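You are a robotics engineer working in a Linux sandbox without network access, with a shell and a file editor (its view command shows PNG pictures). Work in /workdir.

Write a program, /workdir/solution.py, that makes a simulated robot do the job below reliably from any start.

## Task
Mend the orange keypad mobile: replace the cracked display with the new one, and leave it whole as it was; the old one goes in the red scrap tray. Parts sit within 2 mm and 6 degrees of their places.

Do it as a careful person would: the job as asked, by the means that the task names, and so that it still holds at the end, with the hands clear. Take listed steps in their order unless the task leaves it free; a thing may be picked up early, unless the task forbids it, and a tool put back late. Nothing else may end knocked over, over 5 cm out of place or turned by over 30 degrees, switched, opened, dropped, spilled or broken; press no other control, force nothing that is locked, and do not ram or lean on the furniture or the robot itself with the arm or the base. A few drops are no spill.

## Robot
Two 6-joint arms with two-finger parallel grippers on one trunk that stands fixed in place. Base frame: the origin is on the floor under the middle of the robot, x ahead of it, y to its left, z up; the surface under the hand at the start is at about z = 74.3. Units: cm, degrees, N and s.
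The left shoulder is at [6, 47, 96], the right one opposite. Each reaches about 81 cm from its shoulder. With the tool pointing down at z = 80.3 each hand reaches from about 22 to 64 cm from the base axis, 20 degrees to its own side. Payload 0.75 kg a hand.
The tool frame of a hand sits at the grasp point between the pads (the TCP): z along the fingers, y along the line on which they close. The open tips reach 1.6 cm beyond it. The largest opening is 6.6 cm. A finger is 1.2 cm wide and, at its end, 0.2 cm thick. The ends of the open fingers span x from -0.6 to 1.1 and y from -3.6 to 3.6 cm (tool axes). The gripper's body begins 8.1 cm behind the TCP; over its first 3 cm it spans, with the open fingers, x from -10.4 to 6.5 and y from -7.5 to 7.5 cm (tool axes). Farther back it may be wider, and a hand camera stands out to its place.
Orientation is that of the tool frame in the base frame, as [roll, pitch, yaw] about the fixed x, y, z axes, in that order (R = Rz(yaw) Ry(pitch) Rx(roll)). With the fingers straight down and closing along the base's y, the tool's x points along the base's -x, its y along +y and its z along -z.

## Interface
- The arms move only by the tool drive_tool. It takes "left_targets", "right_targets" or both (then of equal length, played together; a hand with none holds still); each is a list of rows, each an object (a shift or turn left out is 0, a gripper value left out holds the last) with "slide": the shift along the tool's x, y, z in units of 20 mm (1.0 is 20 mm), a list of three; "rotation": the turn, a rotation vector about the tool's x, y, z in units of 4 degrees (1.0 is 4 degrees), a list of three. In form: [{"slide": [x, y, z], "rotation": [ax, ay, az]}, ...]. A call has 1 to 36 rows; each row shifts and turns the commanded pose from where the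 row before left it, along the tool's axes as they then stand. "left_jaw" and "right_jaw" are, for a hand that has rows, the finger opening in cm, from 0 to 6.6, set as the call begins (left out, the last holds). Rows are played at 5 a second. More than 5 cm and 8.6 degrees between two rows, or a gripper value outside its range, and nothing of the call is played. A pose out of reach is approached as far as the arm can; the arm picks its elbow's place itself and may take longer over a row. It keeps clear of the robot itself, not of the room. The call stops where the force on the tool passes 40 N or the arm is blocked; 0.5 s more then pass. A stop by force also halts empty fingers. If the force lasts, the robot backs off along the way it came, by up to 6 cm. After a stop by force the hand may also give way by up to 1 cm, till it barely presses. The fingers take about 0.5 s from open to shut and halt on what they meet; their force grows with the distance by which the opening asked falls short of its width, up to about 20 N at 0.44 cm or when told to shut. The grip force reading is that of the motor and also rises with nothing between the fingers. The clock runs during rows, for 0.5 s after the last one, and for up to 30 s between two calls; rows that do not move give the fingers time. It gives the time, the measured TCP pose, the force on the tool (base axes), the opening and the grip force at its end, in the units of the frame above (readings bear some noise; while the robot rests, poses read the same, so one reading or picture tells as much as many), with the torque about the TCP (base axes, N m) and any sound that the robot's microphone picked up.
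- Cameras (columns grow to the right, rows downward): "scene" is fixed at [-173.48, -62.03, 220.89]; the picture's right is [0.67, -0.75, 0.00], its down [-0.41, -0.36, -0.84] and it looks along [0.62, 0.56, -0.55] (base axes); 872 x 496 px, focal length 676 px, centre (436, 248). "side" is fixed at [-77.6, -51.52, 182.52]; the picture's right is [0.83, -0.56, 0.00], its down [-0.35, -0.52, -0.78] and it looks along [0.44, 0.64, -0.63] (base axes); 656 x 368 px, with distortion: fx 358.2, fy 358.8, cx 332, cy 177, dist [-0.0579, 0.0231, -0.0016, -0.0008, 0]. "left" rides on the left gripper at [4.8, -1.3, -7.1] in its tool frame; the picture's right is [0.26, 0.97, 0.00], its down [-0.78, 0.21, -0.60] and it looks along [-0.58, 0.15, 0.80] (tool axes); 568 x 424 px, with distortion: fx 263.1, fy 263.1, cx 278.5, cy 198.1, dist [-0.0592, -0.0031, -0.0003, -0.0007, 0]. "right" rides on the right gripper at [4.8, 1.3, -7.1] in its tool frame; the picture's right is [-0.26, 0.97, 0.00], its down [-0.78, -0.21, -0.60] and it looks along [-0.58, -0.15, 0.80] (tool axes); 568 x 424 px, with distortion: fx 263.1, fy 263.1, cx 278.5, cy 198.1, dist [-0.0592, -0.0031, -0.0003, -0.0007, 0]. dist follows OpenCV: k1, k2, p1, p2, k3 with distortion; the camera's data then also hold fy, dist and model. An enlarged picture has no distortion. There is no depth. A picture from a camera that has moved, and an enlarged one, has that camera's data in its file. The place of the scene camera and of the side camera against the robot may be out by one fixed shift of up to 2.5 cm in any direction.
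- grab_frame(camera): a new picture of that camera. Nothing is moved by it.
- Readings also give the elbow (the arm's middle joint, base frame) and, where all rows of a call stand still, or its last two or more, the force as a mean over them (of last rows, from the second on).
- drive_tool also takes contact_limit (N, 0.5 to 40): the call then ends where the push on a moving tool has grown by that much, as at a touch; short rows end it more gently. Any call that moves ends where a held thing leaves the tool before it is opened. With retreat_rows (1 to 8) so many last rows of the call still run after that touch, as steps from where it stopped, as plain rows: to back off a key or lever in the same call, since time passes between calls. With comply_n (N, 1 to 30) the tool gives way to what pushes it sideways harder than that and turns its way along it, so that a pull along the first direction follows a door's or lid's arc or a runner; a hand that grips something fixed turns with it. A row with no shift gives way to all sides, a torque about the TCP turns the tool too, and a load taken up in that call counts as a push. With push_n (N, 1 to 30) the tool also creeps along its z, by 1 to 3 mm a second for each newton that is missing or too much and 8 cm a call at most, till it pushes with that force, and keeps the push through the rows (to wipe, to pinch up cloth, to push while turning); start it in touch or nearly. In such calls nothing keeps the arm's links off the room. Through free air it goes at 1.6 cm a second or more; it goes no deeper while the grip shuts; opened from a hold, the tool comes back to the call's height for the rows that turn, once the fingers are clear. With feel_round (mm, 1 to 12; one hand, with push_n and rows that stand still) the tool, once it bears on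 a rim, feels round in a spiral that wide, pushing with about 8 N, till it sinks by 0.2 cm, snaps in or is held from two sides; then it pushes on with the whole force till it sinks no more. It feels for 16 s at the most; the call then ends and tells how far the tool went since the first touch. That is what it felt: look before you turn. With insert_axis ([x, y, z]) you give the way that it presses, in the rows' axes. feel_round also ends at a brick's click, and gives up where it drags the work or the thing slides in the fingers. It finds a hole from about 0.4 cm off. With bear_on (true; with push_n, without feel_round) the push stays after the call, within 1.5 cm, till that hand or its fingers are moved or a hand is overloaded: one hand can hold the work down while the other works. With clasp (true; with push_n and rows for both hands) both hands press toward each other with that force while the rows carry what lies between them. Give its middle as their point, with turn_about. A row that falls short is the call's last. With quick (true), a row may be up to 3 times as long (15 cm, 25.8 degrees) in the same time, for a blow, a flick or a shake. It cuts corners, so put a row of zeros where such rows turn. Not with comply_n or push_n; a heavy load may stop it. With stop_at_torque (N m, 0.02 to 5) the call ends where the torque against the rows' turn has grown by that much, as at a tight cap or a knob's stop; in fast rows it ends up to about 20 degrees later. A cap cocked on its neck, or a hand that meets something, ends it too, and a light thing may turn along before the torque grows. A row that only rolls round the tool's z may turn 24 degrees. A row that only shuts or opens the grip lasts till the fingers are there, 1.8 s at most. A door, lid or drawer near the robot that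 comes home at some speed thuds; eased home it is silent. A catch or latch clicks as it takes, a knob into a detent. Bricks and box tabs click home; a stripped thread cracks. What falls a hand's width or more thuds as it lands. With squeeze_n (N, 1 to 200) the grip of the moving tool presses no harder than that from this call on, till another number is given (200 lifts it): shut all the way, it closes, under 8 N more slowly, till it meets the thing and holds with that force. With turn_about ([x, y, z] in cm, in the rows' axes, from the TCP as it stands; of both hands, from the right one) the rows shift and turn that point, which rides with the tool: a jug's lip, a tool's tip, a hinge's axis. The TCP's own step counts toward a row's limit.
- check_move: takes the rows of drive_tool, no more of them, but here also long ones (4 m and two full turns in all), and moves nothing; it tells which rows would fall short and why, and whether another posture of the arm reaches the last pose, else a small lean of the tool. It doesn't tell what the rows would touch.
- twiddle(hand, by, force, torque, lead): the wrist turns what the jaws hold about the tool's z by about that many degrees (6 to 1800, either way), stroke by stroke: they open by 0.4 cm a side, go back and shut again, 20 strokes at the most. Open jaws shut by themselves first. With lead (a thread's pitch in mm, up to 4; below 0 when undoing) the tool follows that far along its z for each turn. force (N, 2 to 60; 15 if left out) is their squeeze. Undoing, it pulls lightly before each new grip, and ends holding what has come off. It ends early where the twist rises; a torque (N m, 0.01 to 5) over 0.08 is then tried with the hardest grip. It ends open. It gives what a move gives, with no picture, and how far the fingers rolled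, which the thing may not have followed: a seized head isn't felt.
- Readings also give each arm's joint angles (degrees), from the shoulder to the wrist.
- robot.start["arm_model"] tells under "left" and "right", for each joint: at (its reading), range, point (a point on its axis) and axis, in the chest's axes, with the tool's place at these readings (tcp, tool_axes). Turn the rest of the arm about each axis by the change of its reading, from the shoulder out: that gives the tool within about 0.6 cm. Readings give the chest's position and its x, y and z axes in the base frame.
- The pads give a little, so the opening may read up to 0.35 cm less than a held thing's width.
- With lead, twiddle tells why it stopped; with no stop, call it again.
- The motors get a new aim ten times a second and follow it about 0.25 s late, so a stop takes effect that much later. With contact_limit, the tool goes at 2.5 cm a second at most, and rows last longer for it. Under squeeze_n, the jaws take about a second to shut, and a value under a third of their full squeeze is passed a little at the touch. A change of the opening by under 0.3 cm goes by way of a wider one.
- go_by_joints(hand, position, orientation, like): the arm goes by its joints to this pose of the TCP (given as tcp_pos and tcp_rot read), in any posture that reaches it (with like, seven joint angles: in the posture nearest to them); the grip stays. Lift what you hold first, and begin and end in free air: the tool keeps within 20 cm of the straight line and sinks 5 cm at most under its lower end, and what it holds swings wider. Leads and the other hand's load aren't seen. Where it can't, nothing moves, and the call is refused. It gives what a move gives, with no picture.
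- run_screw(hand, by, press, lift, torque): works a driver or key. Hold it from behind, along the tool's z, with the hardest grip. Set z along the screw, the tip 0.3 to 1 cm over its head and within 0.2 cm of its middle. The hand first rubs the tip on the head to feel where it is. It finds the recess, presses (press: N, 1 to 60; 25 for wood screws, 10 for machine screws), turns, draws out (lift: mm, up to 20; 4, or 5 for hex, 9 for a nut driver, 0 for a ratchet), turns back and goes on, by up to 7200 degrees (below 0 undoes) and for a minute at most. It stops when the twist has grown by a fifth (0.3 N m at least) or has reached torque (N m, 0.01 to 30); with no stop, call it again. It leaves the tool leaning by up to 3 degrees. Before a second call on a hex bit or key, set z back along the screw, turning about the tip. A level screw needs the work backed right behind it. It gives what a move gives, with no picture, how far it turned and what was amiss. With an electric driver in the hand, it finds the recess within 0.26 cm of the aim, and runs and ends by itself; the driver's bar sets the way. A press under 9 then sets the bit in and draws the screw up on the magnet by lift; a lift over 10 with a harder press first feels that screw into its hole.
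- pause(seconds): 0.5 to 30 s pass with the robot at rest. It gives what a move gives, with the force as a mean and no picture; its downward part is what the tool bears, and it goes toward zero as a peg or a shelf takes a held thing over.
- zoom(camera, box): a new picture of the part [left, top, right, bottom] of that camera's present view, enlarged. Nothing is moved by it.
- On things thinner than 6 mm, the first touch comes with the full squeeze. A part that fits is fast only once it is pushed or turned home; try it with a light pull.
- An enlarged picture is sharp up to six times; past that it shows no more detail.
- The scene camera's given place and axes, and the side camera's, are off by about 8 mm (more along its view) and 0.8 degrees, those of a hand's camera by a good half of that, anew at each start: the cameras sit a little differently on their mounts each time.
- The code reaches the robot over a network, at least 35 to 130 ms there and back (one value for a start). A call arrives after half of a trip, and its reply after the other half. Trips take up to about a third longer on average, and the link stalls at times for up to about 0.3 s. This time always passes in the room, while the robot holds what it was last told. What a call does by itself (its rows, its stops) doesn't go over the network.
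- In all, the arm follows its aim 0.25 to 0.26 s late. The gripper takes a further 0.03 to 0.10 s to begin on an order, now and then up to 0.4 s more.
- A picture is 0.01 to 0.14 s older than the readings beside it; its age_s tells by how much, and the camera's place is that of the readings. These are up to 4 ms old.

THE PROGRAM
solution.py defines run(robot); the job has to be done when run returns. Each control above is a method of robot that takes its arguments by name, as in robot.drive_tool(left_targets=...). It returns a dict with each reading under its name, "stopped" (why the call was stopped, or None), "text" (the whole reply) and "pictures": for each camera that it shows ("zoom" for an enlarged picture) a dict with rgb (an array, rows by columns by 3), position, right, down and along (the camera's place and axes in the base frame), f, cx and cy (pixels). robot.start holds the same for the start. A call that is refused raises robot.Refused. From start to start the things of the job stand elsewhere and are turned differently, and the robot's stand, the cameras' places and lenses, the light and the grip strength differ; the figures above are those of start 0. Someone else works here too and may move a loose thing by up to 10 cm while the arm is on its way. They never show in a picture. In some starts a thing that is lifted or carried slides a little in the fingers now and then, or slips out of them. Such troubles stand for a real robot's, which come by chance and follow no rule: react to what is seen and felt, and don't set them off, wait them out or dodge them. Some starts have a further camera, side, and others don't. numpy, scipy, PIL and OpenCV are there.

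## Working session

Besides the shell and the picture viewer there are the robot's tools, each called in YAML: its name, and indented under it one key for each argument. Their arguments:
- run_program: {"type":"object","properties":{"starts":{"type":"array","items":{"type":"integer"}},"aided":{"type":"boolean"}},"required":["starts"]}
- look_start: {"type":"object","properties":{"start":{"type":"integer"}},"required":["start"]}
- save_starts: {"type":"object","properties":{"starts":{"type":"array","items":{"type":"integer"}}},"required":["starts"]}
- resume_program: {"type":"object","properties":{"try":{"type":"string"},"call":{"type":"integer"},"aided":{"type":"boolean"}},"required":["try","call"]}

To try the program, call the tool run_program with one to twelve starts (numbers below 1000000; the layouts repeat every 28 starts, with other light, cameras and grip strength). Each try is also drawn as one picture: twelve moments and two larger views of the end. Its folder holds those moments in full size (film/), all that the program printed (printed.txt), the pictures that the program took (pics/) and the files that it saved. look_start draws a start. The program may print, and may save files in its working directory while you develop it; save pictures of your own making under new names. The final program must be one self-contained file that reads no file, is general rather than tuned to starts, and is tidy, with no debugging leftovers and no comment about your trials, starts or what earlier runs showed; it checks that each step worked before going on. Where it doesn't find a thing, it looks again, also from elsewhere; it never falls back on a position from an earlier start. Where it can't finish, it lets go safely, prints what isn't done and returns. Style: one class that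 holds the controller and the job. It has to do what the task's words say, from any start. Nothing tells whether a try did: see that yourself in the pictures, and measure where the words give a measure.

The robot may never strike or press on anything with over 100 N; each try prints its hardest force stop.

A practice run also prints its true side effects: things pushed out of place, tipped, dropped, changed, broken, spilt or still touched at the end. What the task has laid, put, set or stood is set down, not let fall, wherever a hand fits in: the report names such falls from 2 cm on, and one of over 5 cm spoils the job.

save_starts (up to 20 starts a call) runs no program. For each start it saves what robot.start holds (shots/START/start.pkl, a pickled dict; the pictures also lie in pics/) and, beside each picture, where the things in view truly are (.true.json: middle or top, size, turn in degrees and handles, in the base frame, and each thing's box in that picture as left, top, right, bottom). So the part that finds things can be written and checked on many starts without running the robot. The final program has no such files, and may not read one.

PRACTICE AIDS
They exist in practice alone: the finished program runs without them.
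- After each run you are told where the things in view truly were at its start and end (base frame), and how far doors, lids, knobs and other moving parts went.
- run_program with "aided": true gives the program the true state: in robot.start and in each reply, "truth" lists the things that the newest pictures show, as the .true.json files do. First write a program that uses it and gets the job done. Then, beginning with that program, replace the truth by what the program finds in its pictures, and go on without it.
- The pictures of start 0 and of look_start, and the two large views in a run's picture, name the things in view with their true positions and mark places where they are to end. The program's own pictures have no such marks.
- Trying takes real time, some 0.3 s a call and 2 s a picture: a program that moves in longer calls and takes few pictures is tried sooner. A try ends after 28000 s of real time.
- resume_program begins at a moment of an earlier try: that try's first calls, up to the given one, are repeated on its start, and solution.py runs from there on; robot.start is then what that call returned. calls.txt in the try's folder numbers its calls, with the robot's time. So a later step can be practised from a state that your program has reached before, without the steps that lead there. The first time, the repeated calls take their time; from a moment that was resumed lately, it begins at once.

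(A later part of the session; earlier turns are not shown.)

```bash
cd /workdir && sed -n 1,480p src/2_class.py
```

```text
# ---------------------------------------------------------------- the controller and the job

TABLE = 74.3
LEANS = (15, 20, 10, 25, 30, 0, -15, -25)
CLEARANCE = 0.7
FINGER_ROOM = 1.2
OPEN = 6.6
STEPS, FAILURES = 80, 8


class Mender:
    """Moves the arms, keeps track of where the things are, and does the repair.

    A step that fails raises RuntimeError; mend() then backs off and tries again from what it sees.
    """

    def __init__(self, robot):
        self.robot = robot
        self.arms = [self.make_arm(side, 4 + 9 * i) for i, side in enumerate(('left', 'right'))]
        self.active = None
        # What the pictures teach: the jig's x, y, z and yaw in the base frame, then for each arm the errors of its
        # six joint readings and a shift.
        self.estimate = np.r_[0, 0, TABLE - MAT, -90, np.zeros(18)]
        self.covariance = np.diag(np.r_[3, 3, 0.6, 6, np.tile([0.4, 0.6, 0.8, 2, 2, 3, 0.2, 0.2, 0.2], 2)] ** 2)
        # A part's place is one of: seat, mat (set down there), loose, hand, tray, lost.
        self.parts = {name: Record(**vars(k), name=name, T=k.seat, place='lost' if name in ('new', 'tray') else 'seat',
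                                   spot=None) for name, k in KINDS.items()}
        self.clicks = KINDS['cover'].clicks
        self.mat_seen = np.zeros(MAP.shape[:2], np.uint8)
        self.ribs, self.clutter = np.full((2, *MAP.shape[:2]), np.nan, np.float32)
        self.off_mat = np.zeros(MAP.shape[:2], np.uint8)
        self.read(robot.start)
        for arm in self.arms:
            arm.lens = lens_of(robot.start['pictures'][arm.side])
            arm.mount = inv(arm.reading @ TIP) @ arm.lens.given

    def make_arm(self, side, slot):
        model = self.robot.start['arm_model'][side]
        chain = np.array([model['point'][i] for i in (1, 3, 5)] + [model['tcp']])
        arm = Record(side=side, slot=slot, shoulder=chain[0] + self.robot.start['chest position'],
                     links=norm(np.diff(chain, axis=0), axis=1), held=None, gripped=0.0, way=0.0, gain=(1, 1, 1),
                     leads=np.array([-FRICTION, FRICTION]))
        q = inverse(arm, pose(np.array(model['tool_axes']).T, np.add(model['tcp'], arm.shoulder - chain[0])))
        joints = [0, 1, 3, 4, 5, 6]
        zero = (q - np.array(model['at'])[joints]) * [0, 1, 1, 0, 1, 0]
        arm.lowest, arm.highest = np.array(model['range'])[joints].T + zero
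        # The arm is kept off the stretched elbow and the stretched wrist.
        arm.lowest[[2, 4]] = 9, 15
        return arm

    # ---------------------------------------------------------------- readings

    def read(self, reply):
        self.listen(reply)
        for arm in self.arms:
            rotation = Rotation.from_euler('xyz', reply[arm.side + '_tcp_rot'], degrees=True).as_matrix()
            arm.reading = pose(rotation, reply[arm.side + '_tcp_pos'])
            arm.q, arm.opening = inverse(arm, arm.reading), reply[arm.side + '_grip_width']
            arm.angles = list(reply[arm.side + '_joint angles'])
            if arm.held:
                arm.held.T = self.tip(arm) @ arm.grasp

    def listen(self, reply):
        """Counts the catches of frame and cover that hold: they snap as they take and pop as they let go."""
        for line in reply['text'].splitlines():
            if line.startswith('heard:'):
                self.clicks = max(0, self.clicks + line.count('snap') - line.count('pop'))

    def jig(self, estimate=None):
        x = self.estimate if estimate is None else estimate
        return shift(*x[:3]) @ turn(z=x[3])

    def tip(self, arm, estimate=None, q=None):
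        x = self.estimate if estimate is None else estimate
        errors = x[arm.slot:arm.slot + 9]
        return inv(self.jig(x)) @ shift(*errors[6:]) @ forward(arm, (arm.q if q is None else q) + errors[:6]) @ TIP

    def joints(self, arm, tips):
        errors = self.estimate[arm.slot:arm.slot + 9]
        return inverse(arm, shift(*-errors[6:]) @ self.jig() @ tips @ inv(TIP)) - errors[:6]

    def view(self, arm):
        """The jig's frame as the hand's camera sees it."""
        return inv(self.tip(arm) @ arm.mount)

    # ---------------------------------------------------------------- moving

    def play(self, arm, commands, opening=None):
        """Plays a list of joint commands, and notices a stop or the loss of what the hand holds."""
        rows = []
        for q in commands:
            start, goal = arm.aim, forward(arm, q)
            step = gap(start, goal)
            count = int(max(norm(step[:3]) / 4.5, norm(step[3:]) / 8)) + 1
            for i in range(count):
                aim = between(start, goal, (i + 1) / count)
                step, arm.aim = untwist(inv(arm.aim) @ aim), aim
                arm.way += norm(step[:3]) + norm(step[3:]) / 3
                rows.append({'slide': (step[:3] / 2).tolist(), 'rotation': (step[3:] / 4).tolist()})
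        jaw = {} if opening is None else {arm.side + '_jaw': float(min(opening, OPEN))}
        for i in range(0, len(rows), 36):
            reply = self.robot.drive_tool(**{arm.side + '_targets': rows[i:i + 36]}, **jaw)
            self.read(reply)
            if 'now the measured' in reply['text']:
                arm.aim = arm.reading
            elif reply['stopped']:
                self.take_aim(arm)
            if arm.held and (arm.opening < arm.gripped - 0.5 or 'left the tool' in reply['text']):
                part, arm.held = arm.held, None
                self.lose(part, 'slipped out of the fingers')
            if reply['stopped']:
                raise RuntimeError(f'the {arm.side} arm was stopped')

    def take_aim(self, arm):
        """Commands the pose where the arm is, so that it is known from where the next rows go on."""
        arm.hold = self.command(arm, arm.q)
        arm.aim = forward(arm, arm.hold)
        self.read(self.robot.go_by_joints(
            hand=arm.side, position=arm.aim[:3, 3].tolist(), like=arm.angles,
            orientation=Rotation.from_matrix(arm.aim[:3, :3]).as_euler('xyz', degrees=True).tolist()))

    @staticmethod
    def command(arm, q, step=0.0):
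        """What the joints must be told to end a step at q: each is led by as much as its friction holds it back."""
        back, forth = arm.leads
        return q + sag(q) + (forth + back) / 2 + (forth - back) / 2 * np.clip(step / 0.08, -1, 1)

    def glide(self, arm, goals, step=1.5, opening=None):
        """Moves the fingertips on straight lines, by so many cm a row."""
        tips = [self.tip(arm)]
        for goal in goals:
            start = tips[-1]
            way = gap(start, goal)
            count = int(max(norm(way[:3]) / step, norm(way[3:]) / 7)) + 1
            tips += [between(start, goal, (i + 1) / count) for i in range(count)]
        path = np.vstack([arm.q, self.joints(arm, np.array(tips[1:]))])
        beyond = np.maximum(np.maximum(arm.lowest + 1 - path, path - arm.highest + 1), 0)
        if (beyond > beyond[0]).any() or np.abs(np.diff(path, axis=0)).max() > 45:
            raise RuntimeError(f'a move is out of the {arm.side} arm\'s reach')
        commands = [self.command(arm, q, q - before) for before, q in zip(path, path[1:])]
        if len(commands) > 1:
            commands.insert(0, commands[0] - path[1] + path[0])
        self.play(arm, commands, opening)
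        arm.hold = self.command(arm, arm.q)

    def nudge(self, arm, step):
        """Turns some joints by a small step, while the others keep the command that holds them."""
        self.play(arm, [np.where(step == 0, arm.hold, self.command(arm, arm.q + step, step))])
        arm.hold = np.where(step == 0, arm.hold, self.command(arm, arm.q))

    @staticmethod
    def learn(arm, step, miss, rate):
        """Corrects the leads by how far a slow step in free air fell short."""
        for row, sense in enumerate((-1, 1)):
            lead = arm.leads[row] + rate * np.clip(miss, -0.4, 0.4) * (step * sense > 0.08)
            arm.leads[row] = np.clip(lead, sense * FRICTION - 0.5, sense * FRICTION + 0.5)

    def line_up(self, arm, goal, tolerance):
        """Turns the wrist, which steps finest, till lowering the shoulder alone will lead the fingertips to the goal."""
        point, joints, before = arm.grasp if arm.held else np.eye(4), [1, 3, 4, 5], np.inf

        def miss(q):
            return gap(self.tip(arm, q=q) @ point, goal @ point)[[0, 1, 2, 5]]

        for _ in range(6):
            J = np.stack([(miss(arm.q) - miss(arm.q + 0.1 * np.eye(6)[j])) / 0.1 for j in joints], 1)
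            step = np.zeros(6)
            step[joints] = np.linalg.solve(J, miss(arm.q))
            left = miss(arm.q + step * np.eye(6)[1])
            aside = norm(left[:2])
            if aside < tolerance and abs(left[3]) < 6 * tolerance or aside > max(0.3, 0.8 * before):
                return
            step[1], before = 0, aside
            step = np.where(np.abs(step) < 0.08, 0, np.clip(step, -2, 2))
            target = arm.q + step
            self.nudge(arm, step)
            self.learn(arm, step, target - arm.q, 0.35)

    def swing(self, arm, height, strain, patience):
        """Moves the fingertips to a height with the shoulder alone, which leads them aside least.

        Each time that they stay behind, the shoulder is strained by so many degrees more. Returns what is left to go.
        """
        shoulder, stalls, sense = np.eye(6)[1], 0, np.sign(height - self.tip(arm)[2, 3])
        while stalls < patience and sense * (height - self.tip(arm)[2, 3]) > 0.1:
            before = self.tip(arm)[2, 3]
            step = min(abs(height - before), 0.45) / (before - self.tip(arm, q=arm.q + shoulder)[2, 3])
            self.nudge(arm, -sense * (step + strain * stalls) * shoulder)
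            stalls += sense * (self.tip(arm)[2, 3] - before) < 0.06
        return sense * (height - self.tip(arm)[2, 3])

    def lower(self, arm, height):
        """Lowers the fingertips to a height or till they meet something. Returns how far over it they have stayed."""
        if self.tip(arm)[2, 3] > height:
            self.swing(arm, height, 0.15, 3)
        return self.tip(arm)[2, 3] - height

    def lift(self, arm, by):
        """Draws a part straight up, pulling as hard as its catches need. Returns whether it came."""
        return self.swing(arm, self.tip(arm)[2, 3] + by, 0.35, 8) < 0.2

    def settle(self, arm, goal, tolerance=0.08, opening=None):
        """Comes down on a pose from just above it. Returns how far over it the fingertips have stayed."""
        hover, start = shift(z=0.5) @ goal, arm.q
        self.glide(arm, [hover], 0.5, opening)
        target = self.joints(arm, hover)
        if target[1] > start[1] + 0.3:
            self.learn(arm, target - start, target - arm.q, 0.15)
        self.line_up(arm, goal, tolerance)
        return self.lower(arm, goal[2, 3])

    def relax(self, arm, opening=None, rows=3):
        """Holds still with no joint straining, so that the fingers can open or shut without pushing."""
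        self.play(arm, [arm.hold] * rows, opening)

    def bear_down(self, arm, degrees):
        """Presses straight down from a touch, by about 10 N for each degree."""
        command = self.command(arm, arm.q, np.eye(6)[1]) + [0, degrees, 0.3 * degrees, 0, 0, 0]
        self.play(arm, [np.minimum(command, arm.highest - 0.2)] * 2)
        arm.hold = self.command(arm, arm.q)

    def rise(self, arm, by, step=0.5):
        self.glide(arm, [shift(z=by) @ self.tip(arm)], step)

    def travel(self, arm, goal, opening=OPEN):
        """Takes the empty hand to a pose, high over everything and with the other hand out of the way."""
        if self.active not in (None, arm):
            self.retire(self.active)
        self.active = arm
        start = self.tip(arm)
        swing = self.joints(arm, goal) - arm.q
        way, stops = gap(start, goal), []
        if norm(way[:2]) > 2.5 or norm(way[3:]) > 12:
            height = 4.5 if abs(swing[5]) < 60 else 7.0
            ends = [shift(z=max(height - T[2, 3], 0)) @ T for T in (start, goal)]
            count = int(abs(swing[5]) / 60) + 1
            stops = [ends[0]]
            for share in np.arange(1, count) / count:
                halfway = self.tip(arm, q=arm.q + swing * share)
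                stops.append(pose(halfway[:3, :3], between(*ends, share)[:3, 3]))
            stops.append(ends[1])
        self.glide(arm, stops + [goal], 2.5, opening)

    def retire(self, arm):
        """Takes a hand up and to its own side."""
        start = self.tip(arm)
        side = np.sign(arm.shoulder[1])
        rest = inv(self.jig()) @ shift(30, 35 * side, 96) @ hand_pose(180 + 45 * side, 0)
        up = shift(z=max(8 - start[2, 3], 0)) @ start
        swing = self.joints(arm, rest) - arm.q
        halfway = self.tip(arm, q=arm.q + swing / 2)
        self.glide(arm, [up, pose(halfway[:3, :3], (up + rest)[:3, 3] / 2), rest], 3.5)
        self.active = None

    # ---------------------------------------------------------------- looking

    def photograph(self, arm, box=None):
        if box is None:
            reply, camera = self.robot.grab_frame(camera=arm.side), arm.side
        else:
            reply, camera = self.robot.zoom(camera=arm.side, box=[int(v) for v in box]), 'zoom'
        self.listen(reply)
        pic = picture(reply['pictures'][camera], arm.gain, self.scene(self.view(arm)))
        pic.hidden, arm.gain = finger_mask(pic, arm.mount, arm.opening), pic.gain
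        return pic

    def close_up(self, arm, part, margin=0.3, also=()):
        pad = (margin, margin, 0)
        points = np.vstack([apply(part.T, box_corners(part.shape.low - pad, part.shape.high + pad)), *also])
        uv, size = project(arm.lens, apply(self.view(arm), points)), arm.lens.size
        lo, hi = np.clip(uv.min(0) - 14, 0, size), np.clip(uv.max(0) + 14, 0, size)
        half = np.clip(max((hi - lo) / size), 0.25, 1) * size / 2
        middle = np.clip((lo + hi) / 2, half, size - half)
        return self.photograph(arm, np.r_[middle - half, middle + half])

    def known(self, but=None):
        return [part for part in self.parts.values() if part.place != 'lost' and part is not but]

    def scene(self, view, but=None):
        return [(JIG, view)] + [(part.shape, view @ part.T) for part in self.known(but)]

    def fit_jig(self, pic, guess, span, with_parts):
        """The jig as a picture shows it, by its own edges and, if so asked, by those of the parts in their seats."""
        moving = [0] + [i + 1 for i, part in enumerate(self.known()) if part.place == 'seat']
        traced, fits = moving if with_parts else [0], []
        for dz in (0,) if span < 1 else (0, -0.7, 0.7, -1.4, 1.4):
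            start = guess @ shift(z=dz)
            start = search(pic, self.scene(start), traced, start, span, (0,) if span < 1 else (-6, -3, 0, 3, 6))
            sigma = (0.4, 0.4, 0.4, 1.5, 1.5, 1.5) if span < 1 else (1, 1, 1, 4, 4, 3)
            fits.append(refine(pic, self.scene(start), moving, start, sigma, (6, 4, 3, 2), traced))
            if fits[-1].share > 0.85:
                break
        return max(fits, key=lambda fit: fit.count)

    def fix(self, arm, pic, span=None, guess=None):
        """Measures where the camera is against the jig and the parts in the phone, and corrects the estimate."""
        way, arm.way, drifting = min(arm.way, 40), 0.0, np.arange(arm.slot + 3, arm.slot + 9)
        self.covariance[drifting, drifting] += np.repeat([0.03, 0.012], 3) ** 2 * (way + 0.3) * (1 + way / 15)
        span = span or 0.25 + way / 80
        guess = self.view(arm) if guess is None else guess
        fit = self.fit_jig(pic, guess, span, with_parts=True)
        if fit.share < 0.8:
            alone = self.fit_jig(pic, guess, span, with_parts=False)
            fit = alone if alone.share > fit.share + 0.1 and alone.count >= 50 else fit
        if fit.count < 35 or fit.share < 0.5 + 8 / fit.count:
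            return False

        def error(x):
            return untwist(inv(self.tip(arm, x) @ arm.mount @ fit.T))

        x, noise = self.estimate, fit.covariance + np.diag(np.repeat([0.008, 0.04], 3) ** 2)
        for _ in range(2):
            residual = error(x)
            H = np.stack([(error(x + 1e-3 * d) - residual) * 1e3 for d in np.eye(len(x))], 1)
            gain = self.covariance @ H.T @ inv(H @ self.covariance @ H.T + noise)
            x = self.estimate + gain @ (-residual - H @ (self.estimate - x))
        self.estimate, self.covariance = x, self.covariance - gain @ H @ self.covariance
        if arm.held:
            arm.held.T = self.tip(arm) @ arm.grasp
        return True

    def measure(self, arm, pic, part, starts, sigma, span=0.0, turns=(0,)):
        """The best fit of a part to the picture from the starting poses given; later ones only if needed."""
        view, best = self.view(arm), None
        others = self.scene(view, but=part)
        k = len(others)
        for start in starts:
            T = view @ start
            if span:
                T = search(pic, others + [(part.shape, T)], [k], T, span, turns)
            fit = refine(pic, others + [(part.shape, T)], [k], T, sigma, (8, 5, 3, 2))
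            fit.pose, fit.colours = inv(view) @ fit.T, agreement(pic, others + [(part.shape, fit.T)], k)
            fit.score = fit.share * min(1, fit.count / 20) + 0.5 * fit.colours
            fit.good = fit.share > 0.45 and fit.count >= 10 and fit.colours > 0.12
            if best is None or fit.score > best.score + 0.02:
                best = fit
            if best.good and best.share > 0.8:
                break
        return best

    def rested(self, arm, part, T):
        """The level pose on the camera's line of sight through T in which a part rests on the things under it."""
        under = [other for other in self.known(part) if other.place != 'hand' and other.name not in ABOVE[part.name]]
        heights = height_map([(JIG, np.eye(4))] + [(other.shape, other.T) for other in under])
        T = levelled(T, T[2, 3])
        ray = apply(T, (0, 0, part.shape.high[2])) - (self.tip(arm) @ arm.mount)[:3, 3]
        rises = np.arange(MAT, heights.max() + 0.1, 0.1) - T[2, 3]
        poses = np.array([shift(*ray / ray[2] * rise) @ T for rise in rises])
        return poses[np.argmax(self.depth(heights, poses, self.underside(part) * 0.85) < 0.06)]

    def measure_loose(self, arm, pic, part, guess, span):
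        """Fits a part that lies flat on what is under it, or else at any slope."""
        turns = (0, -4, 4, -8, 8)
        level = levelled(guess, MAT) if part.name == 'tray' else self.rested(arm, part, guess)
        flat = self.measure(arm, pic, part, [level], (0.5, 0.5, 0.15, 0.8, 0.8, 5), span, turns)
        if flat.good and flat.share > 0.8 or part.name == 'tray':
            return flat
        middles = [shift(z=0.4 * (level[2, 3] < MAT + 0.1)) @ level]
        if guess[2, 3] > 0 and abs(guess[2, 3] - level[2, 3]) > 0.4:
            middles.append(shift(z=0.3) @ guess)
        x, y = np.minimum(np.degrees(np.arctan(0.5 / part.shape.high[1::-1])), 25)
        slopes = [(x, 0), (-x, 0), (0, y), (0, -y)]
        slopes += [(a / 2, b / 2) for a, b in slopes if abs(a + b) > 20]
        starts = [guess] + [middle @ turn(a, b) for middle in middles for a, b in slopes]
        free = self.measure(arm, pic, part, starts, (0.5, 0.5, 0.6, 8, 8, 6), span, turns)
        return free if free.score > flat.score + 0.08 else flat

    def measure_held(self, arm, pic=None):
        """Finds how the part sits in the fingers, in which it may have swung or slid."""
        part, tip = arm.held, self.tip(arm)
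        pic = pic or self.close_up(arm, part)
        starts = [tip @ turn(y=angle) @ arm.grasp for angle in (0, 2.5, -2.5, 5, -5, 10, -10)]
        sigma = (0.15, 0.05, 0.1, 1, 3, 1) if part.grip.turn == 0 else (0.05, 0.15, 0.1, 3, 1, 1)
        fit = self.measure(arm, pic, part, starts, sigma)
        if fit.share < 0.7:
            wider = self.measure(arm, pic, part, starts, sigma, span=0.5)
            fit = wider if wider.score > fit.score + 0.05 else fit
        if fit.good:
            arm.grasp, part.T = inv(tip) @ fit.pose, fit.pose

    def inspect(self, arm, part):
        """Looks closely at a part in the phone, and notes whether it sits in its seat, lies askew or is gone."""
        pic = self.close_up(arm, part, 0.5, self.landmarks(part))
        if not self.fix(arm, pic) and not self.fix(arm, self.photograph(arm), 1.2):
            raise RuntimeError('the phone does not look as it should')
        seat = shift(z=PROUD * (self.clicks < part.clicks)) @ part.seat
        fit = self.measure(arm, pic, part, [seat, part.T], (0.2, 0.2, 0.12, 2, 2, 3))
        if fit.share < 0.7:
            askew = self.measure_loose(arm, pic, part, part.T, 0.6)
            fit = askew if askew.score > fit.score + 0.08 else fit
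        if not fit.good:
            self.lose(part, 'is not to be seen in the phone')
        miss = self.misfit(part, fit.pose @ inv(seat) @ part.seat)
        seated = miss.side < 0.2 and miss.height < 0.22 or 0 < part.clicks <= self.clicks
        part.T, part.place = (seat, 'seat') if seated else (fit.pose, 'loose')

    def lose(self, part, why):
        """Ends the step. Where the thing was counts as taken until the mat is seen to be bare there."""
        self.clutter[height_map([(part.shape, part.T)]) > MAT] = 1
        part.place = 'lost'
        raise RuntimeError(f'the {part.title} {why}')

    def overview(self, arm):
        """A whole picture, used to correct the arm's estimate and the map of the mat."""
        pic = self.photograph(arm)
        self.fix(arm, pic, 0.8)
        self.map_mat(arm, pic)
        return pic

    def map_mat(self, arm, pic):
        """Notes how far the mat goes and which of its cells are bare."""
        view = self.view(arm)
        X = apply(view, MAP + (0, 0, MAT))
        uv = project(pic, X)
        seen = in_view(pic, uv) & (X[..., 2] > 0.6 * norm(X, axis=-1)) & (unit(X) @ view[:3, 2] < -0.55)
        rgb = sample(cv2.GaussianBlur(pic.rgb, (0, 0), 0.7), uv)
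        blue, brightness = bluish(rgb), rgb.sum(-1)
        groove = brightness < 0.84 * cv2.morphologyEx(brightness, cv2.MORPH_CLOSE, np.ones((5, 5)))
        covered = np.zeros(seen.shape, np.uint8)
        _, _, member, solid = cast(self.scene(view), X[seen])
        covered[seen] = (member > 0) | (solid > 0)
        self.mat_seen |= cv2.erode(np.uint8(seen & blue), np.ones((3, 3)))
        seen &= (grown(covered, 0.6) == 0) & (cv2.erode(np.uint8(seen), np.ones((5, 5))) > 0)
        layers = [(self.clutter, ~blue)]
        if self.tip(arm)[2, 3] > 7:
            layers.append((self.ribs, grown(np.uint8(seen & groove & blue), 0.25)))
        for layer, now in layers:
            layer[seen] = np.where(np.isnan(layer), now, (layer + now) / 2)[seen]
        self.clutter[(covered > 0) & (self.heights(surroundings=False) > MAT)] = 0
        _, labels, stats, _ = cv2.connectedComponentsWithStats(self.mat_seen)
        large = np.flatnonzero(stats[1:, cv2.CC_STAT_AREA] * CELL ** 2 > 60) + 1
        if len(large):
            self.off_mat[:] = 1
            cv2.fillConvexPoly(self.off_mat, cv2.convexHull(cv2.findNonZero(np.uint8(np.isin(labels, large)))), 0)

    def look_at(self, target, distance, arms=None):
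        """Puts a hand's camera at this distance from a point, looking down on it between the open fingers."""
        options = []
        for arm in arms or self.arms:
            for direction in range(0, 360, 45):
                for lean in (15, 30, 0, -15):
                    hand = hand_pose(direction, lean)
                    line = -hand[:3, :3] @ arm.mount[:3, 3]
                    tip = shift(*(target - unit(line) * (distance - norm(line)))) @ hand
                    cost = (self.strain(arm, tip[None])[0] + np.degrees(np.arccos(-unit(line)[2])) / 8
                            + abs(self.joints(arm, tip)[5] - arm.q[5]) / 150 + (direction % 180 > 0)
                            + (arm is not self.active) + abs(lean - 15) / 15)
                    if np.isfinite(cost) and (self.depth(self.heights(), tip, HAND_BODY) < -1 and tip[2, 3] > 3):
                        options.append((cost, arm, tip))
        if not options:
            return None
        _, arm, tip = min(options, key=lambda option: option[0])
        self.travel(arm, tip)
        return arm

    def spot(self, arm, pic, part):
        """Looks for a lost thing in a whole picture, and makes sure of it in an enlarged one."""
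        view, ground = self.view(arm), self.heights(surroundings=False)
        reach = norm(part.shape.high[:2])
        highest, lowest = grown(ground, reach), -grown(-ground, reach)
        if part.name != 'tray':
            highest = np.maximum(highest, MAT + 0.6)
        nearness = np.clip(1 - cv2.distanceTransform(self.off_mat, cv2.DIST_L2, 3) * CELL / 10, 0, 1)
        nearness *= 0.7 + 0.3 * np.exp(-(norm(MAP[..., :2] - part.T[:2, 3], axis=-1) / 6) ** 2)
        levels = [(z, nearness * (lowest < z + 0.7) * (highest > z - 0.35))
                  for z in np.arange(MAT, highest.max() + 0.3, 0.6)]
        before = part.T
        for guess in sightings(pic, view, self.scene(view), part, levels[:1] if part.name == 'tray' else levels):
            part.T = guess
            close = self.close_up(arm, part, 1.5)
            guesses = [guess] + [guess @ turn(z=180)] * (part.symmetry == 360)
            fit = max((self.measure_loose(arm, close, part, T, 0.9) for T in guesses), key=lambda f: f.score)
            if fit.good:
                twins = [fit.pose @ turn(z=angle) for angle in range(0, 360, part.symmetry)]
                part.T, part.place = min(twins, key=lambda T: norm(gap(before, T)[3:])), 'loose'
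                return True
        part.T = before
        return False
```

```bash
cd /workdir && sed -n 481,975p src/2_class.py
```

```text
    def find(self, part):
        """Looks for a lost thing where it last was, and then all over the mat."""
        last = np.r_[part.T[:2, 3], MAT]
        places = sorted(self.survey_places(), key=lambda place: norm(place - last))
        for target, distance in [(last, 20), (last, 28)] + [(place, d) for d in (26, 20) for place in places]:
            arm = self.look_at(target, distance)
            if arm and self.spot(arm, self.overview(arm), part):
                return
        raise RuntimeError(f'the {part.title} is nowhere to be seen')

    @staticmethod
    def survey_places():
        return [np.array([x, y, MAT]) for x, y in ((18, 4), (18, -11), (4, -13), (-8, -13), (-8, 6))]

    def find_phone(self):
        """Finds the mat in the first pictures and the phone on it, and sets both hands' cameras by the phone."""
        table = np.stack(np.meshgrid(np.arange(15, 75.0), np.arange(-50, 50.0), [TABLE]), -1)[:, :, 0]
        votes = np.zeros(table.shape[:2])
        for shot in self.robot.start['pictures'].values():
            pic = picture(shot)
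            X = apply(inv(pic.given), table)
            uv = project(pic, X)
            votes += in_view(pic, uv) * (X[..., 2] > 0.5 * norm(X, axis=-1)) * bluish(sample(pic.rgb, uv))
        self.estimate[:2] = table[votes > 0, :2].mean(0) if votes.any() else table.mean((0, 1))[:2]
        for arm in self.arms:
            self.take_aim(arm)
            self.retire(arm)
        for arm in self.arms:
            for target in [(0, 0, MAT), (0, -8, MAT), (-10, 0, MAT), (10, 0, MAT), (0, 8, MAT), (0, -16, MAT)]:
                if self.look_at(np.array(target), 28, [arm]) and self.calibrate(arm) and self.first_fix(arm):
                    break
            else:
                raise RuntimeError(f'the {arm.side} camera does not find the phone')
            if self.look_at(np.zeros(3), 18, [arm]):
                self.fix(arm, self.photograph(arm), 1.2)

    def calibrate(self, arm):
        """Measures where the camera sits against the fingertips, from their outline at two openings."""
        shots = []
        corners = project(arm.lens, apply(inv(arm.mount), finger_edges(OPEN)[0]))
        box = np.r_[np.maximum(corners.min(0) - 30, 0), np.minimum(corners.max(0) + 30, arm.lens.size)]
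        for opening in (2.5, OPEN):
            self.relax(arm, opening)
            shots.append((self.photograph(arm, box), arm.opening))
        mount, share = fit_mount(arm.mount, shots)
        if share > 0.5:
            arm.mount = mount
        return share > 0.5

    def first_fix(self, arm):
        pic, view, cover = self.photograph(arm), self.view(arm), self.parts['cover']
        bare_mat = [(shape([block('mat', (-90, 90), (-90, 90), (MAT - 1, MAT))], 90), view)]
        for found in sightings(pic, view, bare_mat, cover, [(cover.seat[2, 3], True)]):
            guesses = [found @ turn(z=angle) @ inv(cover.seat) for angle in (0, 180)]
            guess = max(guesses, key=lambda T: self.trial_fit(pic, view @ T))
            before = self.estimate.copy()
            if arm is self.arms[0]:
                jig = self.jig() @ guess
                self.estimate[[0, 1, 3]] = *jig[:2, 3], heading(jig)
            if self.fix(arm, pic, 1.2, view @ guess):
                return True
            self.estimate = before
        return False

    def trial_fit(self, pic, view):
        """How many edges of the closed phone and its jig can be matched, starting from this view."""
        scene = [(JIG, view), (COVER, view @ KINDS['cover'].seat)]
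        start = search(pic, scene, [0, 1], view, 1.2, (-6, -3, 0, 3, 6))
        return refine(pic, moved(scene, [0, 1], start @ inv(view)), [0, 1], start, (1, 1, 1.5, 4, 4, 3)).count

    def survey(self):
        """Maps the mat and finds the tray and the new display."""
        for target in self.survey_places():
            arm = self.look_at(target, 27)
            if arm:
                pic = self.overview(arm)
                for part in (self.parts['tray'], self.parts['new']):
                    if part.place == 'lost':
                        self.spot(arm, pic, part)

    # ---------------------------------------------------------------- planning

    def heights(self, but=None, extra=(), surroundings=True):
        """A map of the heights of all known things. What is off the mat and away from them rises at 45 degrees."""
        heights = height_map([(JIG, np.eye(4))] + [(part.shape, part.T) for part in self.known(but)] + list(extra))
        if not surroundings:
            return heights
        things = height_map([(part.shape, part.T) for part in self.known()]) > MAT
        unknown = self.off_mat & ~grown(np.uint8(things), 2.5)
        return np.maximum(heights, MAT + np.minimum(cv2.distanceTransform(unknown, cv2.DIST_L2, 3) * CELL, 12))

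    def roughness(self):
        """For each map cell, how likely it is that a rib or a foreign thing lies there."""
        return np.nan_to_num(np.fmax(self.ribs, self.clutter), nan=0.5)

    @staticmethod
    def depth(heights, poses, points):
        """How deep the points, at each of the poses, dip into the height map; below 0 they are clear by that much."""
        points = apply(poses, points)
        return (heights[cells(points)] - points[..., 2]).max(-1)

    def strain(self, arm, tips):
        """For each fingertip pose, a cost that grows toward the end of the arm's reach and is infinite beyond."""
        cost = 0
        for rise in (0, 3.5):
            q = self.joints(arm, shift(z=rise) @ tips)
            room = np.minimum(q - arm.lowest, arm.highest - q).min(-1)
            cost = np.maximum(cost, np.where(room < 3.8, np.inf, np.maximum(8 - room, 0) * 0.3))
        return cost

    def grips(self, part, in_phone):
        """The ways of holding a part: arm, fingertip pose in the part's frame, width and a cost."""
        for arm in self.arms:
            for x, y, angle, width, fits_phone in part.grips:
                for direction in (angle, angle + 180):
                    for lean in LEANS:
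                        if in_phone and not (fits_phone and lean >= 10):
                            continue
                        T = shift(x, y, part.low + 0.5 * abs(np.sin(np.radians(lean)))) @ hand_pose(direction, lean)
                        cost = abs(lean - 15) / 12 + np.hypot(x - part.grips[0][0], y) * 0.6 + 2 * (not fits_phone)
                        yield Record(arm=arm, T=T, width=width, turn=angle, cost=cost)

    def cost(self, grip, poses, heights, in_phone):
        """What it costs to hold a part like this at each of its poses, for reach and for room round the hand."""
        tips = poses @ grip.T
        body = self.depth(heights, tips, HAND_BODY)
        cost = self.strain(grip.arm, tips) + np.where(body > -0.7, np.inf, np.maximum(body + 2.5, 0))
        if not in_phone:
            fingers = finger_points(min(grip.width + FINGER_ROOM, OPEN))
            dip = self.depth(heights, tips, fingers)
            cost += np.where(dip > 0.6, np.inf, 12 * np.maximum(dip, 0))
            ends = apply(tips, fingers[:12])
            over_clutter = self.roughness()[cells(ends)] * (ends[..., 2] < MAT + 0.9)
            cost += 3 * over_clutter.mean(-1)
        return cost

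    def takes(self, part, heights, in_phone):
        """The grips with which a part can be taken from where it is, cheapest first."""
        seated = part.place == 'seat'
        grips = list(self.grips(part, in_phone or seated))
        for grip in grips:
            grip.cost += self.cost(grip, part.T[None], heights, seated)[0] + 0.7 * (grip.arm is not self.active)
        return sorted((grip for grip in grips if np.isfinite(grip.cost)), key=lambda grip: grip.cost)

    def free_spots(self, part, heights):
        """Poses in which a part would lie on bare mat with room round it, and what each costs."""
        taken = np.uint8((heights > MAT + 0.05) | (self.roughness() > 0.3)) | self.off_mat
        room = cv2.distanceTransform(np.uint8(heights < MAT + 0.05), cv2.DIST_L2, 3) * CELL
        poses, costs = [], []
        for angle, extra in ((0, 0), (90, 2.5), (-90, 2.5)):
            half = np.abs(rotation_by((0, 0, angle)) @ part.shape.high)[:2] + 0.35
            footprint = np.ones(2 * (half[::-1] / CELL).round().astype(int) + 1)
            free = cv2.dilate(taken, footprint, borderValue=1)[::3, ::3] == 0
            places, tight = MAP[::3, ::3][free], np.maximum(1.2 - cv2.erode(room, footprint)[::3, ::3][free], 0)
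            spots = np.tile(shift(z=MAT) @ turn(z=angle), (len(places), 1, 1))
            spots[:, :2, 3] = places[:, :2]
            poses.append(spots)
            costs.append(extra + 0.7 * tight + 0.12 * norm(places[:, :2] - part.T[:2, 3], axis=1))
        return np.vstack(poses), np.concatenate(costs)

    def goals(self, part, place, heights):
        if place == 'seat':
            return part.seat[None], np.zeros(1)
        if place == 'mat':
            return self.free_spots(part, heights)
        offsets = [(x, y, angle) for x in (0, -0.8, 0.8, -1.6, 1.6) for y in (0, -0.4, 0.4) for angle in (0, 90, 180, 270)]
        poses = [self.parts['tray'].T @ shift(x, y, TRAY_FLOOR) @ turn(z=angle) for x, y, angle in offsets]
        return np.array(poses), np.array([0.6 * np.hypot(x, y) for x, y, _ in offsets])

    def best_move(self, part, grips, place, poses, costs, heights):
        best = None
        for grip in grips:
            if not len(poses) or best and best.cost <= grip.cost + costs.min():
                break
            roll = np.abs(self.joints(grip.arm, poses @ grip.T)[:, 5] - self.joints(grip.arm, part.T @ grip.T)[5])
            total = grip.cost + costs + self.cost(grip, poses, heights, place == 'seat')
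            total += np.where(roll > 135, np.inf, roll / 60)
            if total.min() < (best.cost if best else np.inf):
                best = Record(grip=grip, goal=poses[total.argmin()], place=place, cost=total.min())
        return best

    def plan(self, part, place, reserved=()):
        """The next move that brings a part to its place: straight there, or to a spot from which it can go on."""
        heights = grown(self.heights(part, reserved), 0.35)
        move = self.best_move(part, self.takes(part, heights, place == 'seat'), place,
                              *self.goals(part, place, heights), heights)
        if place == 'mat' or move and move.cost < 9:
            return move
        spots, costs = self.free_spots(part, heights)
        onward = np.full(len(spots), np.inf)
        for grip in self.grips(part, in_phone=True):
            poses, extra = self.goals(part, place, heights)
            there = self.cost(grip, poses, heights, place == 'seat') + extra
            if len(spots) and np.isfinite(there.min()):
                roll = self.joints(grip.arm, spots @ grip.T)[:, 5] - self.joints(grip.arm, poses[there.argmin()] @ grip.T)[5]
                total = grip.cost + there.min() + self.cost(grip, spots, heights, False)
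                onward = np.minimum(onward, np.where(np.abs(roll) > 120, np.inf, total))
        usable = np.isfinite(onward)
        relay = self.best_move(part, self.takes(part, heights, False), 'mat', spots[usable],
                               (costs + onward)[usable], heights)
        return relay if relay and (not move or relay.cost + 3 < move.cost) else move

    def reservations(self, part):
        """Room on the mat that has to stay free: for the displays on their way, and for larger parts still to come."""
        reserved = []

        def keep(other, T, margin):
            lo, hi = other.shape.low - margin, other.shape.high + margin
            reserved.append((shape([block('mat', (lo[0], hi[0]), (lo[1], hi[1]), (0, 0.9))], 90), T))

        new, tray = self.parts['new'], self.parts['tray']
        if new.place in ('loose', 'mat') and part is not new:
            keep(new, new.T, 1.3)
        if part.name not in STACK:
            return reserved
        for other, place in ((self.parts['old'], 'tray'), (new, 'seat')):
            if other.place not in (place, 'lost') and tray.place != 'lost':
                move = self.plan(other, place)
                if move and move.place == 'mat':
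                    keep(other, move.goal, 1.3)
                    break
        for other in (self.parts[name] for name in STACK[STACK.index(part.name) + 1:]):
            if other.place == 'seat' and other.shape.high[0] > part.shape.high[0]:
                move = self.plan(other, 'mat', reserved)
                if move:
                    keep(other, move.goal, 1.0)
        return reserved

    # ---------------------------------------------------------------- handling parts

    def pick(self, part, grip):
        """Takes a part and lifts it. Returns False, with nothing touched, if it lies other than was planned for."""
        arm, planned, opening = grip.arm, part.T, grip.width + FINGER_ROOM
        self.travel(arm, shift(z=2 if part.place == 'seat' else 3.2) @ part.T @ grip.T, opening)
        if part.place == 'seat':
            self.inspect(arm, part)
        else:
            self.overview(arm)
            fit = self.measure_loose(arm, self.close_up(arm, part, 1.0), part, part.T, 0.8)
            if not fit.good:
                self.lose(part, 'is not where it was')
            part.T = fit.pose
        change = gap(planned, part.T)
        if norm(change[:3]) > 0.6 or norm(change[3:]) > 7:
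            return False
        goal = part.T @ grip.T
        self.glide(arm, [shift(z=1.4) @ goal], 0.5)
        for _ in range(4):
            if -0.17 < self.settle(arm, goal) < 0.3 and norm(gap(goal, self.tip(arm))[:2]) < 0.3:
                break
        else:
            raise RuntimeError(f'the fingers do not get to the {part.title}')
        self.relax(arm, 0, 5)
        if abs(arm.opening - grip.width + 0.08) > 0.25:
            self.relax(arm, opening)
            raise RuntimeError(f'the fingers missed the {part.title}')
        arm.held, arm.gripped, arm.grasp = part, arm.opening, inv(self.tip(arm)) @ part.T
        arm.hold, was, part.place, part.grip = self.command(arm, arm.q), part.place, 'hand', grip
        if not self.lift(arm, 0.8):
            self.let_go(arm, was)
            raise RuntimeError(f'the {part.title} does not come free')
        if part.clicks:
            self.clicks = min(self.clicks, part.clicks - 1)
        self.measure_held(arm)
        return True

    @staticmethod
    def landmarks(part):
        """Points on the jig's rim that a picture of a part's seat should take in."""
        return [(part.seat[0, 3] + x, y, 0) for x in (-3, 3) for y in (-3.8, 3.8)]

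    @staticmethod
    def underside(part):
        lo, hi = part.shape.low, part.shape.high
        return np.array([(x, y, 0) for x in np.linspace(lo[0], hi[0], 14) for y in np.linspace(lo[1], hi[1], 7)])

    def carry(self, arm, goal):
        """Carries the held part to above a pose, as low as what lies on the way allows."""
        part = arm.held
        hand = apply(inv(arm.grasp), np.vstack([finger_points(arm.opening), HAND_BODY]))
        heights = grown(self.heights(part), 0.7)
        # The phone's pins stand over its shell, and what the map does not explain may be a rib of the mat.
        heights[heights > 0.8] = np.maximum(heights[heights > 0.8], 1.3)
        heights = np.maximum(heights, MAT + 0.8)
        way = gap(part.T, goal)
        count = int(max(norm(way[:2]), norm(way[3:]) / 6)) + 2
        poses = np.array([between(part.T, goal, share) for share in np.linspace(0, 1, count)])
        z = poses[:, 2, 3] + self.depth(heights, poses, np.vstack([self.underside(part), hand])) + CLEARANCE
        poses[:, 2, 3] = [z[max(i - 1, 0):i + 2].max() for i in range(count)]
        self.glide(arm, poses @ inv(arm.grasp), 1.3)

    def let_go(self, arm, place):
        part, arm.held = arm.held, None
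        part.place = place
        self.relax(arm, arm.gripped + 1.0, 4)
        self.rise(arm, 2)

    def set_down(self, arm, goal, place):
        """Lowers the held part onto the mat or the tray's floor, lets go and checks that it lies there."""
        part = arm.held
        self.measure_held(arm)
        self.settle(arm, shift(z=-0.05) @ goal @ inv(arm.grasp), 0.3)
        self.let_go(arm, place)
        fit = self.measure(arm, self.close_up(arm, part, 0.8), part, [part.T, goal], (0.4, 0.4, 0.2, 2, 2, 4), 0.5, (0, -4, 4))
        if not fit.good:
            self.lose(part, 'does not lie where it was set down')
        part.T = fit.pose

    def put_on_mat(self, arm, goal):
        """Sets the held part down at the goal, or at another spot if that is no longer free."""
        part = arm.held
        for _ in range(3):
            if goal is not None:
                self.carry(arm, goal)
                self.overview(arm)
            heights = grown(self.heights(part), 0.35)
            spots, costs = self.free_spots(part, heights)
            if goal is not None and any(norm(gap(spot, goal)[:2]) < 0.8 for spot in spots):
                return self.set_down(arm, goal, 'mat')
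            grip = Record(**{**vars(part.grip), 'T': inv(arm.grasp)})
            move = self.best_move(part, [grip], 'mat', spots, costs, heights)
            if move is None:
                break
            goal = move.goal
        raise RuntimeError(f'there is no room on the mat for the {part.title}')

    def put_in_tray(self, arm, goal):
        part, tray = arm.held, self.parts['tray']
        self.carry(arm, shift(z=0.01) @ goal)
        self.glide(arm, [shift(z=tray.T[2, 3] + tray.shape.high[2] + 1 - part.T[2, 3]) @ self.tip(arm)])
        pic = self.photograph(arm)
        self.fix(arm, pic, 0.6)
        fit = self.measure_loose(arm, pic, tray, tray.T, 1.2)
        if not fit.good:
            self.lose(tray, 'is not where it was')
        goal, tray.T = fit.pose @ inv(tray.T) @ goal, fit.pose
        self.glide(arm, [shift(z=part.T[2, 3] - goal[2, 3]) @ goal @ inv(arm.grasp)], 0.5)
        self.set_down(arm, goal, 'tray')

    def misfit(self, part, T=None):
        """How far a part is off its seat: sideways at its worst corner, and the heights of middle and top corner."""
        corners = box_corners(part.shape.low, part.shape.high * (1, 1, 0)) * (1, 1, 0)
        error = apply(inv(part.seat) @ (part.T if T is None else T), corners) - corners
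        return Record(side=norm(error[:, :2], axis=1).max(), height=error[:, 2].mean(), top=error[:, 2].max())

    def sight_seat(self, arm):
        pic = self.close_up(arm, arm.held, 0.3, self.landmarks(arm.held))
        if not self.fix(arm, pic):
            self.fix(arm, self.photograph(arm), 0.6)
        self.measure_held(arm, pic)

    def insert(self, arm):
        """Lowers the held part into its seat; where it lands on the rim, lifts it, looks again and tries anew."""
        part = arm.held
        if part.shape.high[0] > 6:
            # A long part hides the jig, so the last look at that is taken from beside it.
            self.carry(arm, shift(y=np.copysign(4.5, part.T[1, 3])) @ part.seat)
            self.overview(arm)
        self.carry(arm, part.seat)
        self.sight_seat(arm)
        for attempt in range(10):
            angle = np.radians(137 * attempt)
            aside = 0.08 * (attempt > 1) * np.array([np.cos(angle), np.sin(angle)])
            home = part.seat @ inv(arm.grasp)
            self.settle(arm, shift(*aside, part.rim + 0.15) @ home, 0.05)
            if self.lower(arm, home[2, 3] - 0.05) < part.rim - 0.1 and part.clicks:
                self.bear_down(arm, 0.3)
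            self.sight_seat(arm)
            miss = self.misfit(part)
            low = miss.height < min(0.24 + PROUD * bool(part.clicks), part.rim - 0.1)
            if miss.side < 0.2 and low or part.clicks and self.clicks >= part.clicks:
                self.let_go(arm, 'loose')
                return self.inspect(arm, part)
            self.lift(arm, max(part.rim + 0.9 - miss.height, 0.4))
        raise RuntimeError(f'the {part.title} does not go into its seat')

    def click_home(self, part):
        """Presses frame or cover with both fingertips until its catches hold; if they will not, it counts as loose."""
        top = part.seat[2, 3] + (part.shape.high[2] if part.name == 'cover' else 1.15)
        heights = grown(self.heights(), 0.35)
        for x in (0.9, 0.9, 1.6) if part.name == 'frame' else (0, 0, -2.5, 2.5):
            point = shift(x, 0, top + 0.13)
            grips = [Record(arm=arm, T=hand_pose(direction, lean), cost=abs(lean - 15) / 12 + (arm is not self.active))
                     for arm in self.arms for direction in (0, 180) for lean in LEANS[:5]]
            grip = min(grips, key=lambda g: g.cost + self.cost(g, point[None], heights, True)[0])
            arm = grip.arm
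            self.travel(arm, shift(z=2) @ point @ grip.T, 4.2)
            self.inspect(arm, part)
            if part.place != 'seat':
                return
            self.settle(arm, point @ grip.T, 0.15)
            for degrees in (0.3, 0.8, 1.5, 2.2):
                if self.clicks < part.clicks:
                    self.bear_down(arm, degrees)
            self.rise(arm, 1.5, 0.3)
            if self.clicks >= part.clicks:
                part.T = part.seat
                return
        part.place = 'loose'

    def back_off(self):
        """After a failed step: sets down what the hand still holds, opens it and takes it up."""
        arm = self.active
        for attempt in range(4 if arm else 0):
            try:
                if arm.held and attempt == 0:
                    self.put_on_mat(arm, None)
                elif arm.held:
                    part = arm.held
                    self.lower(arm, self.tip(arm)[2, 3] + self.depth(self.heights(part), part.T, self.underside(part)))
                    self.let_go(arm, 'lost')
                self.relax(arm, max(arm.opening, arm.gripped + 0.6))
                return self.rise(arm, max(3.5 - self.tip(arm)[2, 3], 0.5))
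            except RuntimeError as trouble:
                print(f'Backing off: {trouble}.')

    # ---------------------------------------------------------------- the job

    def bring(self, part, place):
        """One move of a part toward its place."""
        move = self.plan(part, place, self.reservations(part)) or self.plan(part, place)
        if move is None and part.place == 'seat':
            raise RuntimeError(f'there is no way to move the {part.title}')
        if move is None:
            self.lose(part, 'cannot be taken as it seems to lie')
        if not self.pick(part, move.grip):
            return
        if move.place == 'seat':
            self.insert(move.grip.arm)
        elif move.place == 'tray':
            self.put_in_tray(move.grip.arm, move.goal)
        else:
            self.put_on_mat(move.grip.arm, move.goal)

    def unfinished(self):
        """The parts that are not yet as they are to end, in the order of the work."""
        return [part for part in (self.parts[name] for name in ['old', 'new'] + STACK[::-1])
                if part.place != ('tray' if part.name == 'old' else 'seat') or self.clicks < part.clicks]

    @staticmethod
    def on_phone(part):
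        foot = apply(part.T, Mender.underside(part))
        return part.place == 'seat' or (np.abs(foot[:, :2]) < (6.8, 2.9)).all(1).any()

    def step(self):
        """Does the next thing that the state of the work calls for."""
        for thing in self.parts.values():
            if thing.place == 'lost' and (thing.name != 'tray' or self.parts['old'].place != 'tray'):
                return self.find(thing)
        part, frame = self.unfinished()[0], self.parts['frame']
        if part.place == 'seat' and part.clicks:
            return self.click_home(part)
        in_the_way = [other for other in map(self.parts.get, ABOVE[part.name]) if self.on_phone(other)]
        if not in_the_way:
            return self.bring(part, 'tray' if part.name == 'old' else 'seat')
        # A frame that is not held by its catch would come up with the parts in its pockets.
        if in_the_way[0].name in STACK[1:4] and frame.place == 'seat' and self.clicks < frame.clicks:
            return self.click_home(frame)
        return self.bring(in_the_way[0], 'mat')

    def mend(self):
        self.find_phone()
        self.survey()
        failures = 0
        for _ in range(STEPS):
            if not self.unfinished():
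                return
            try:
                self.step()
            except RuntimeError as trouble:
                print(f'Trying again: {trouble}.')
                self.back_off()
                failures += 1
                if failures > FAILURES:
                    raise
        raise RuntimeError('the work does not get on')

    def work(self):
        try:
            self.mend()
            print('The new display is in, the phone is closed and the cracked display lies in the tray.')
        except (RuntimeError, self.robot.Refused) as trouble:
            left = ', '.join(part.title for part in self.unfinished())
            print(f'Not finished: {trouble}. Not in place: {left or "nothing"}.')
        try:
            self.back_off()
            if self.active:
                self.retire(self.active)
        except (RuntimeError, self.robot.Refused) as trouble:
            print(f'The hand could not be taken clear: {trouble}.')


def run(robot):
    Mender(robot).work()
```

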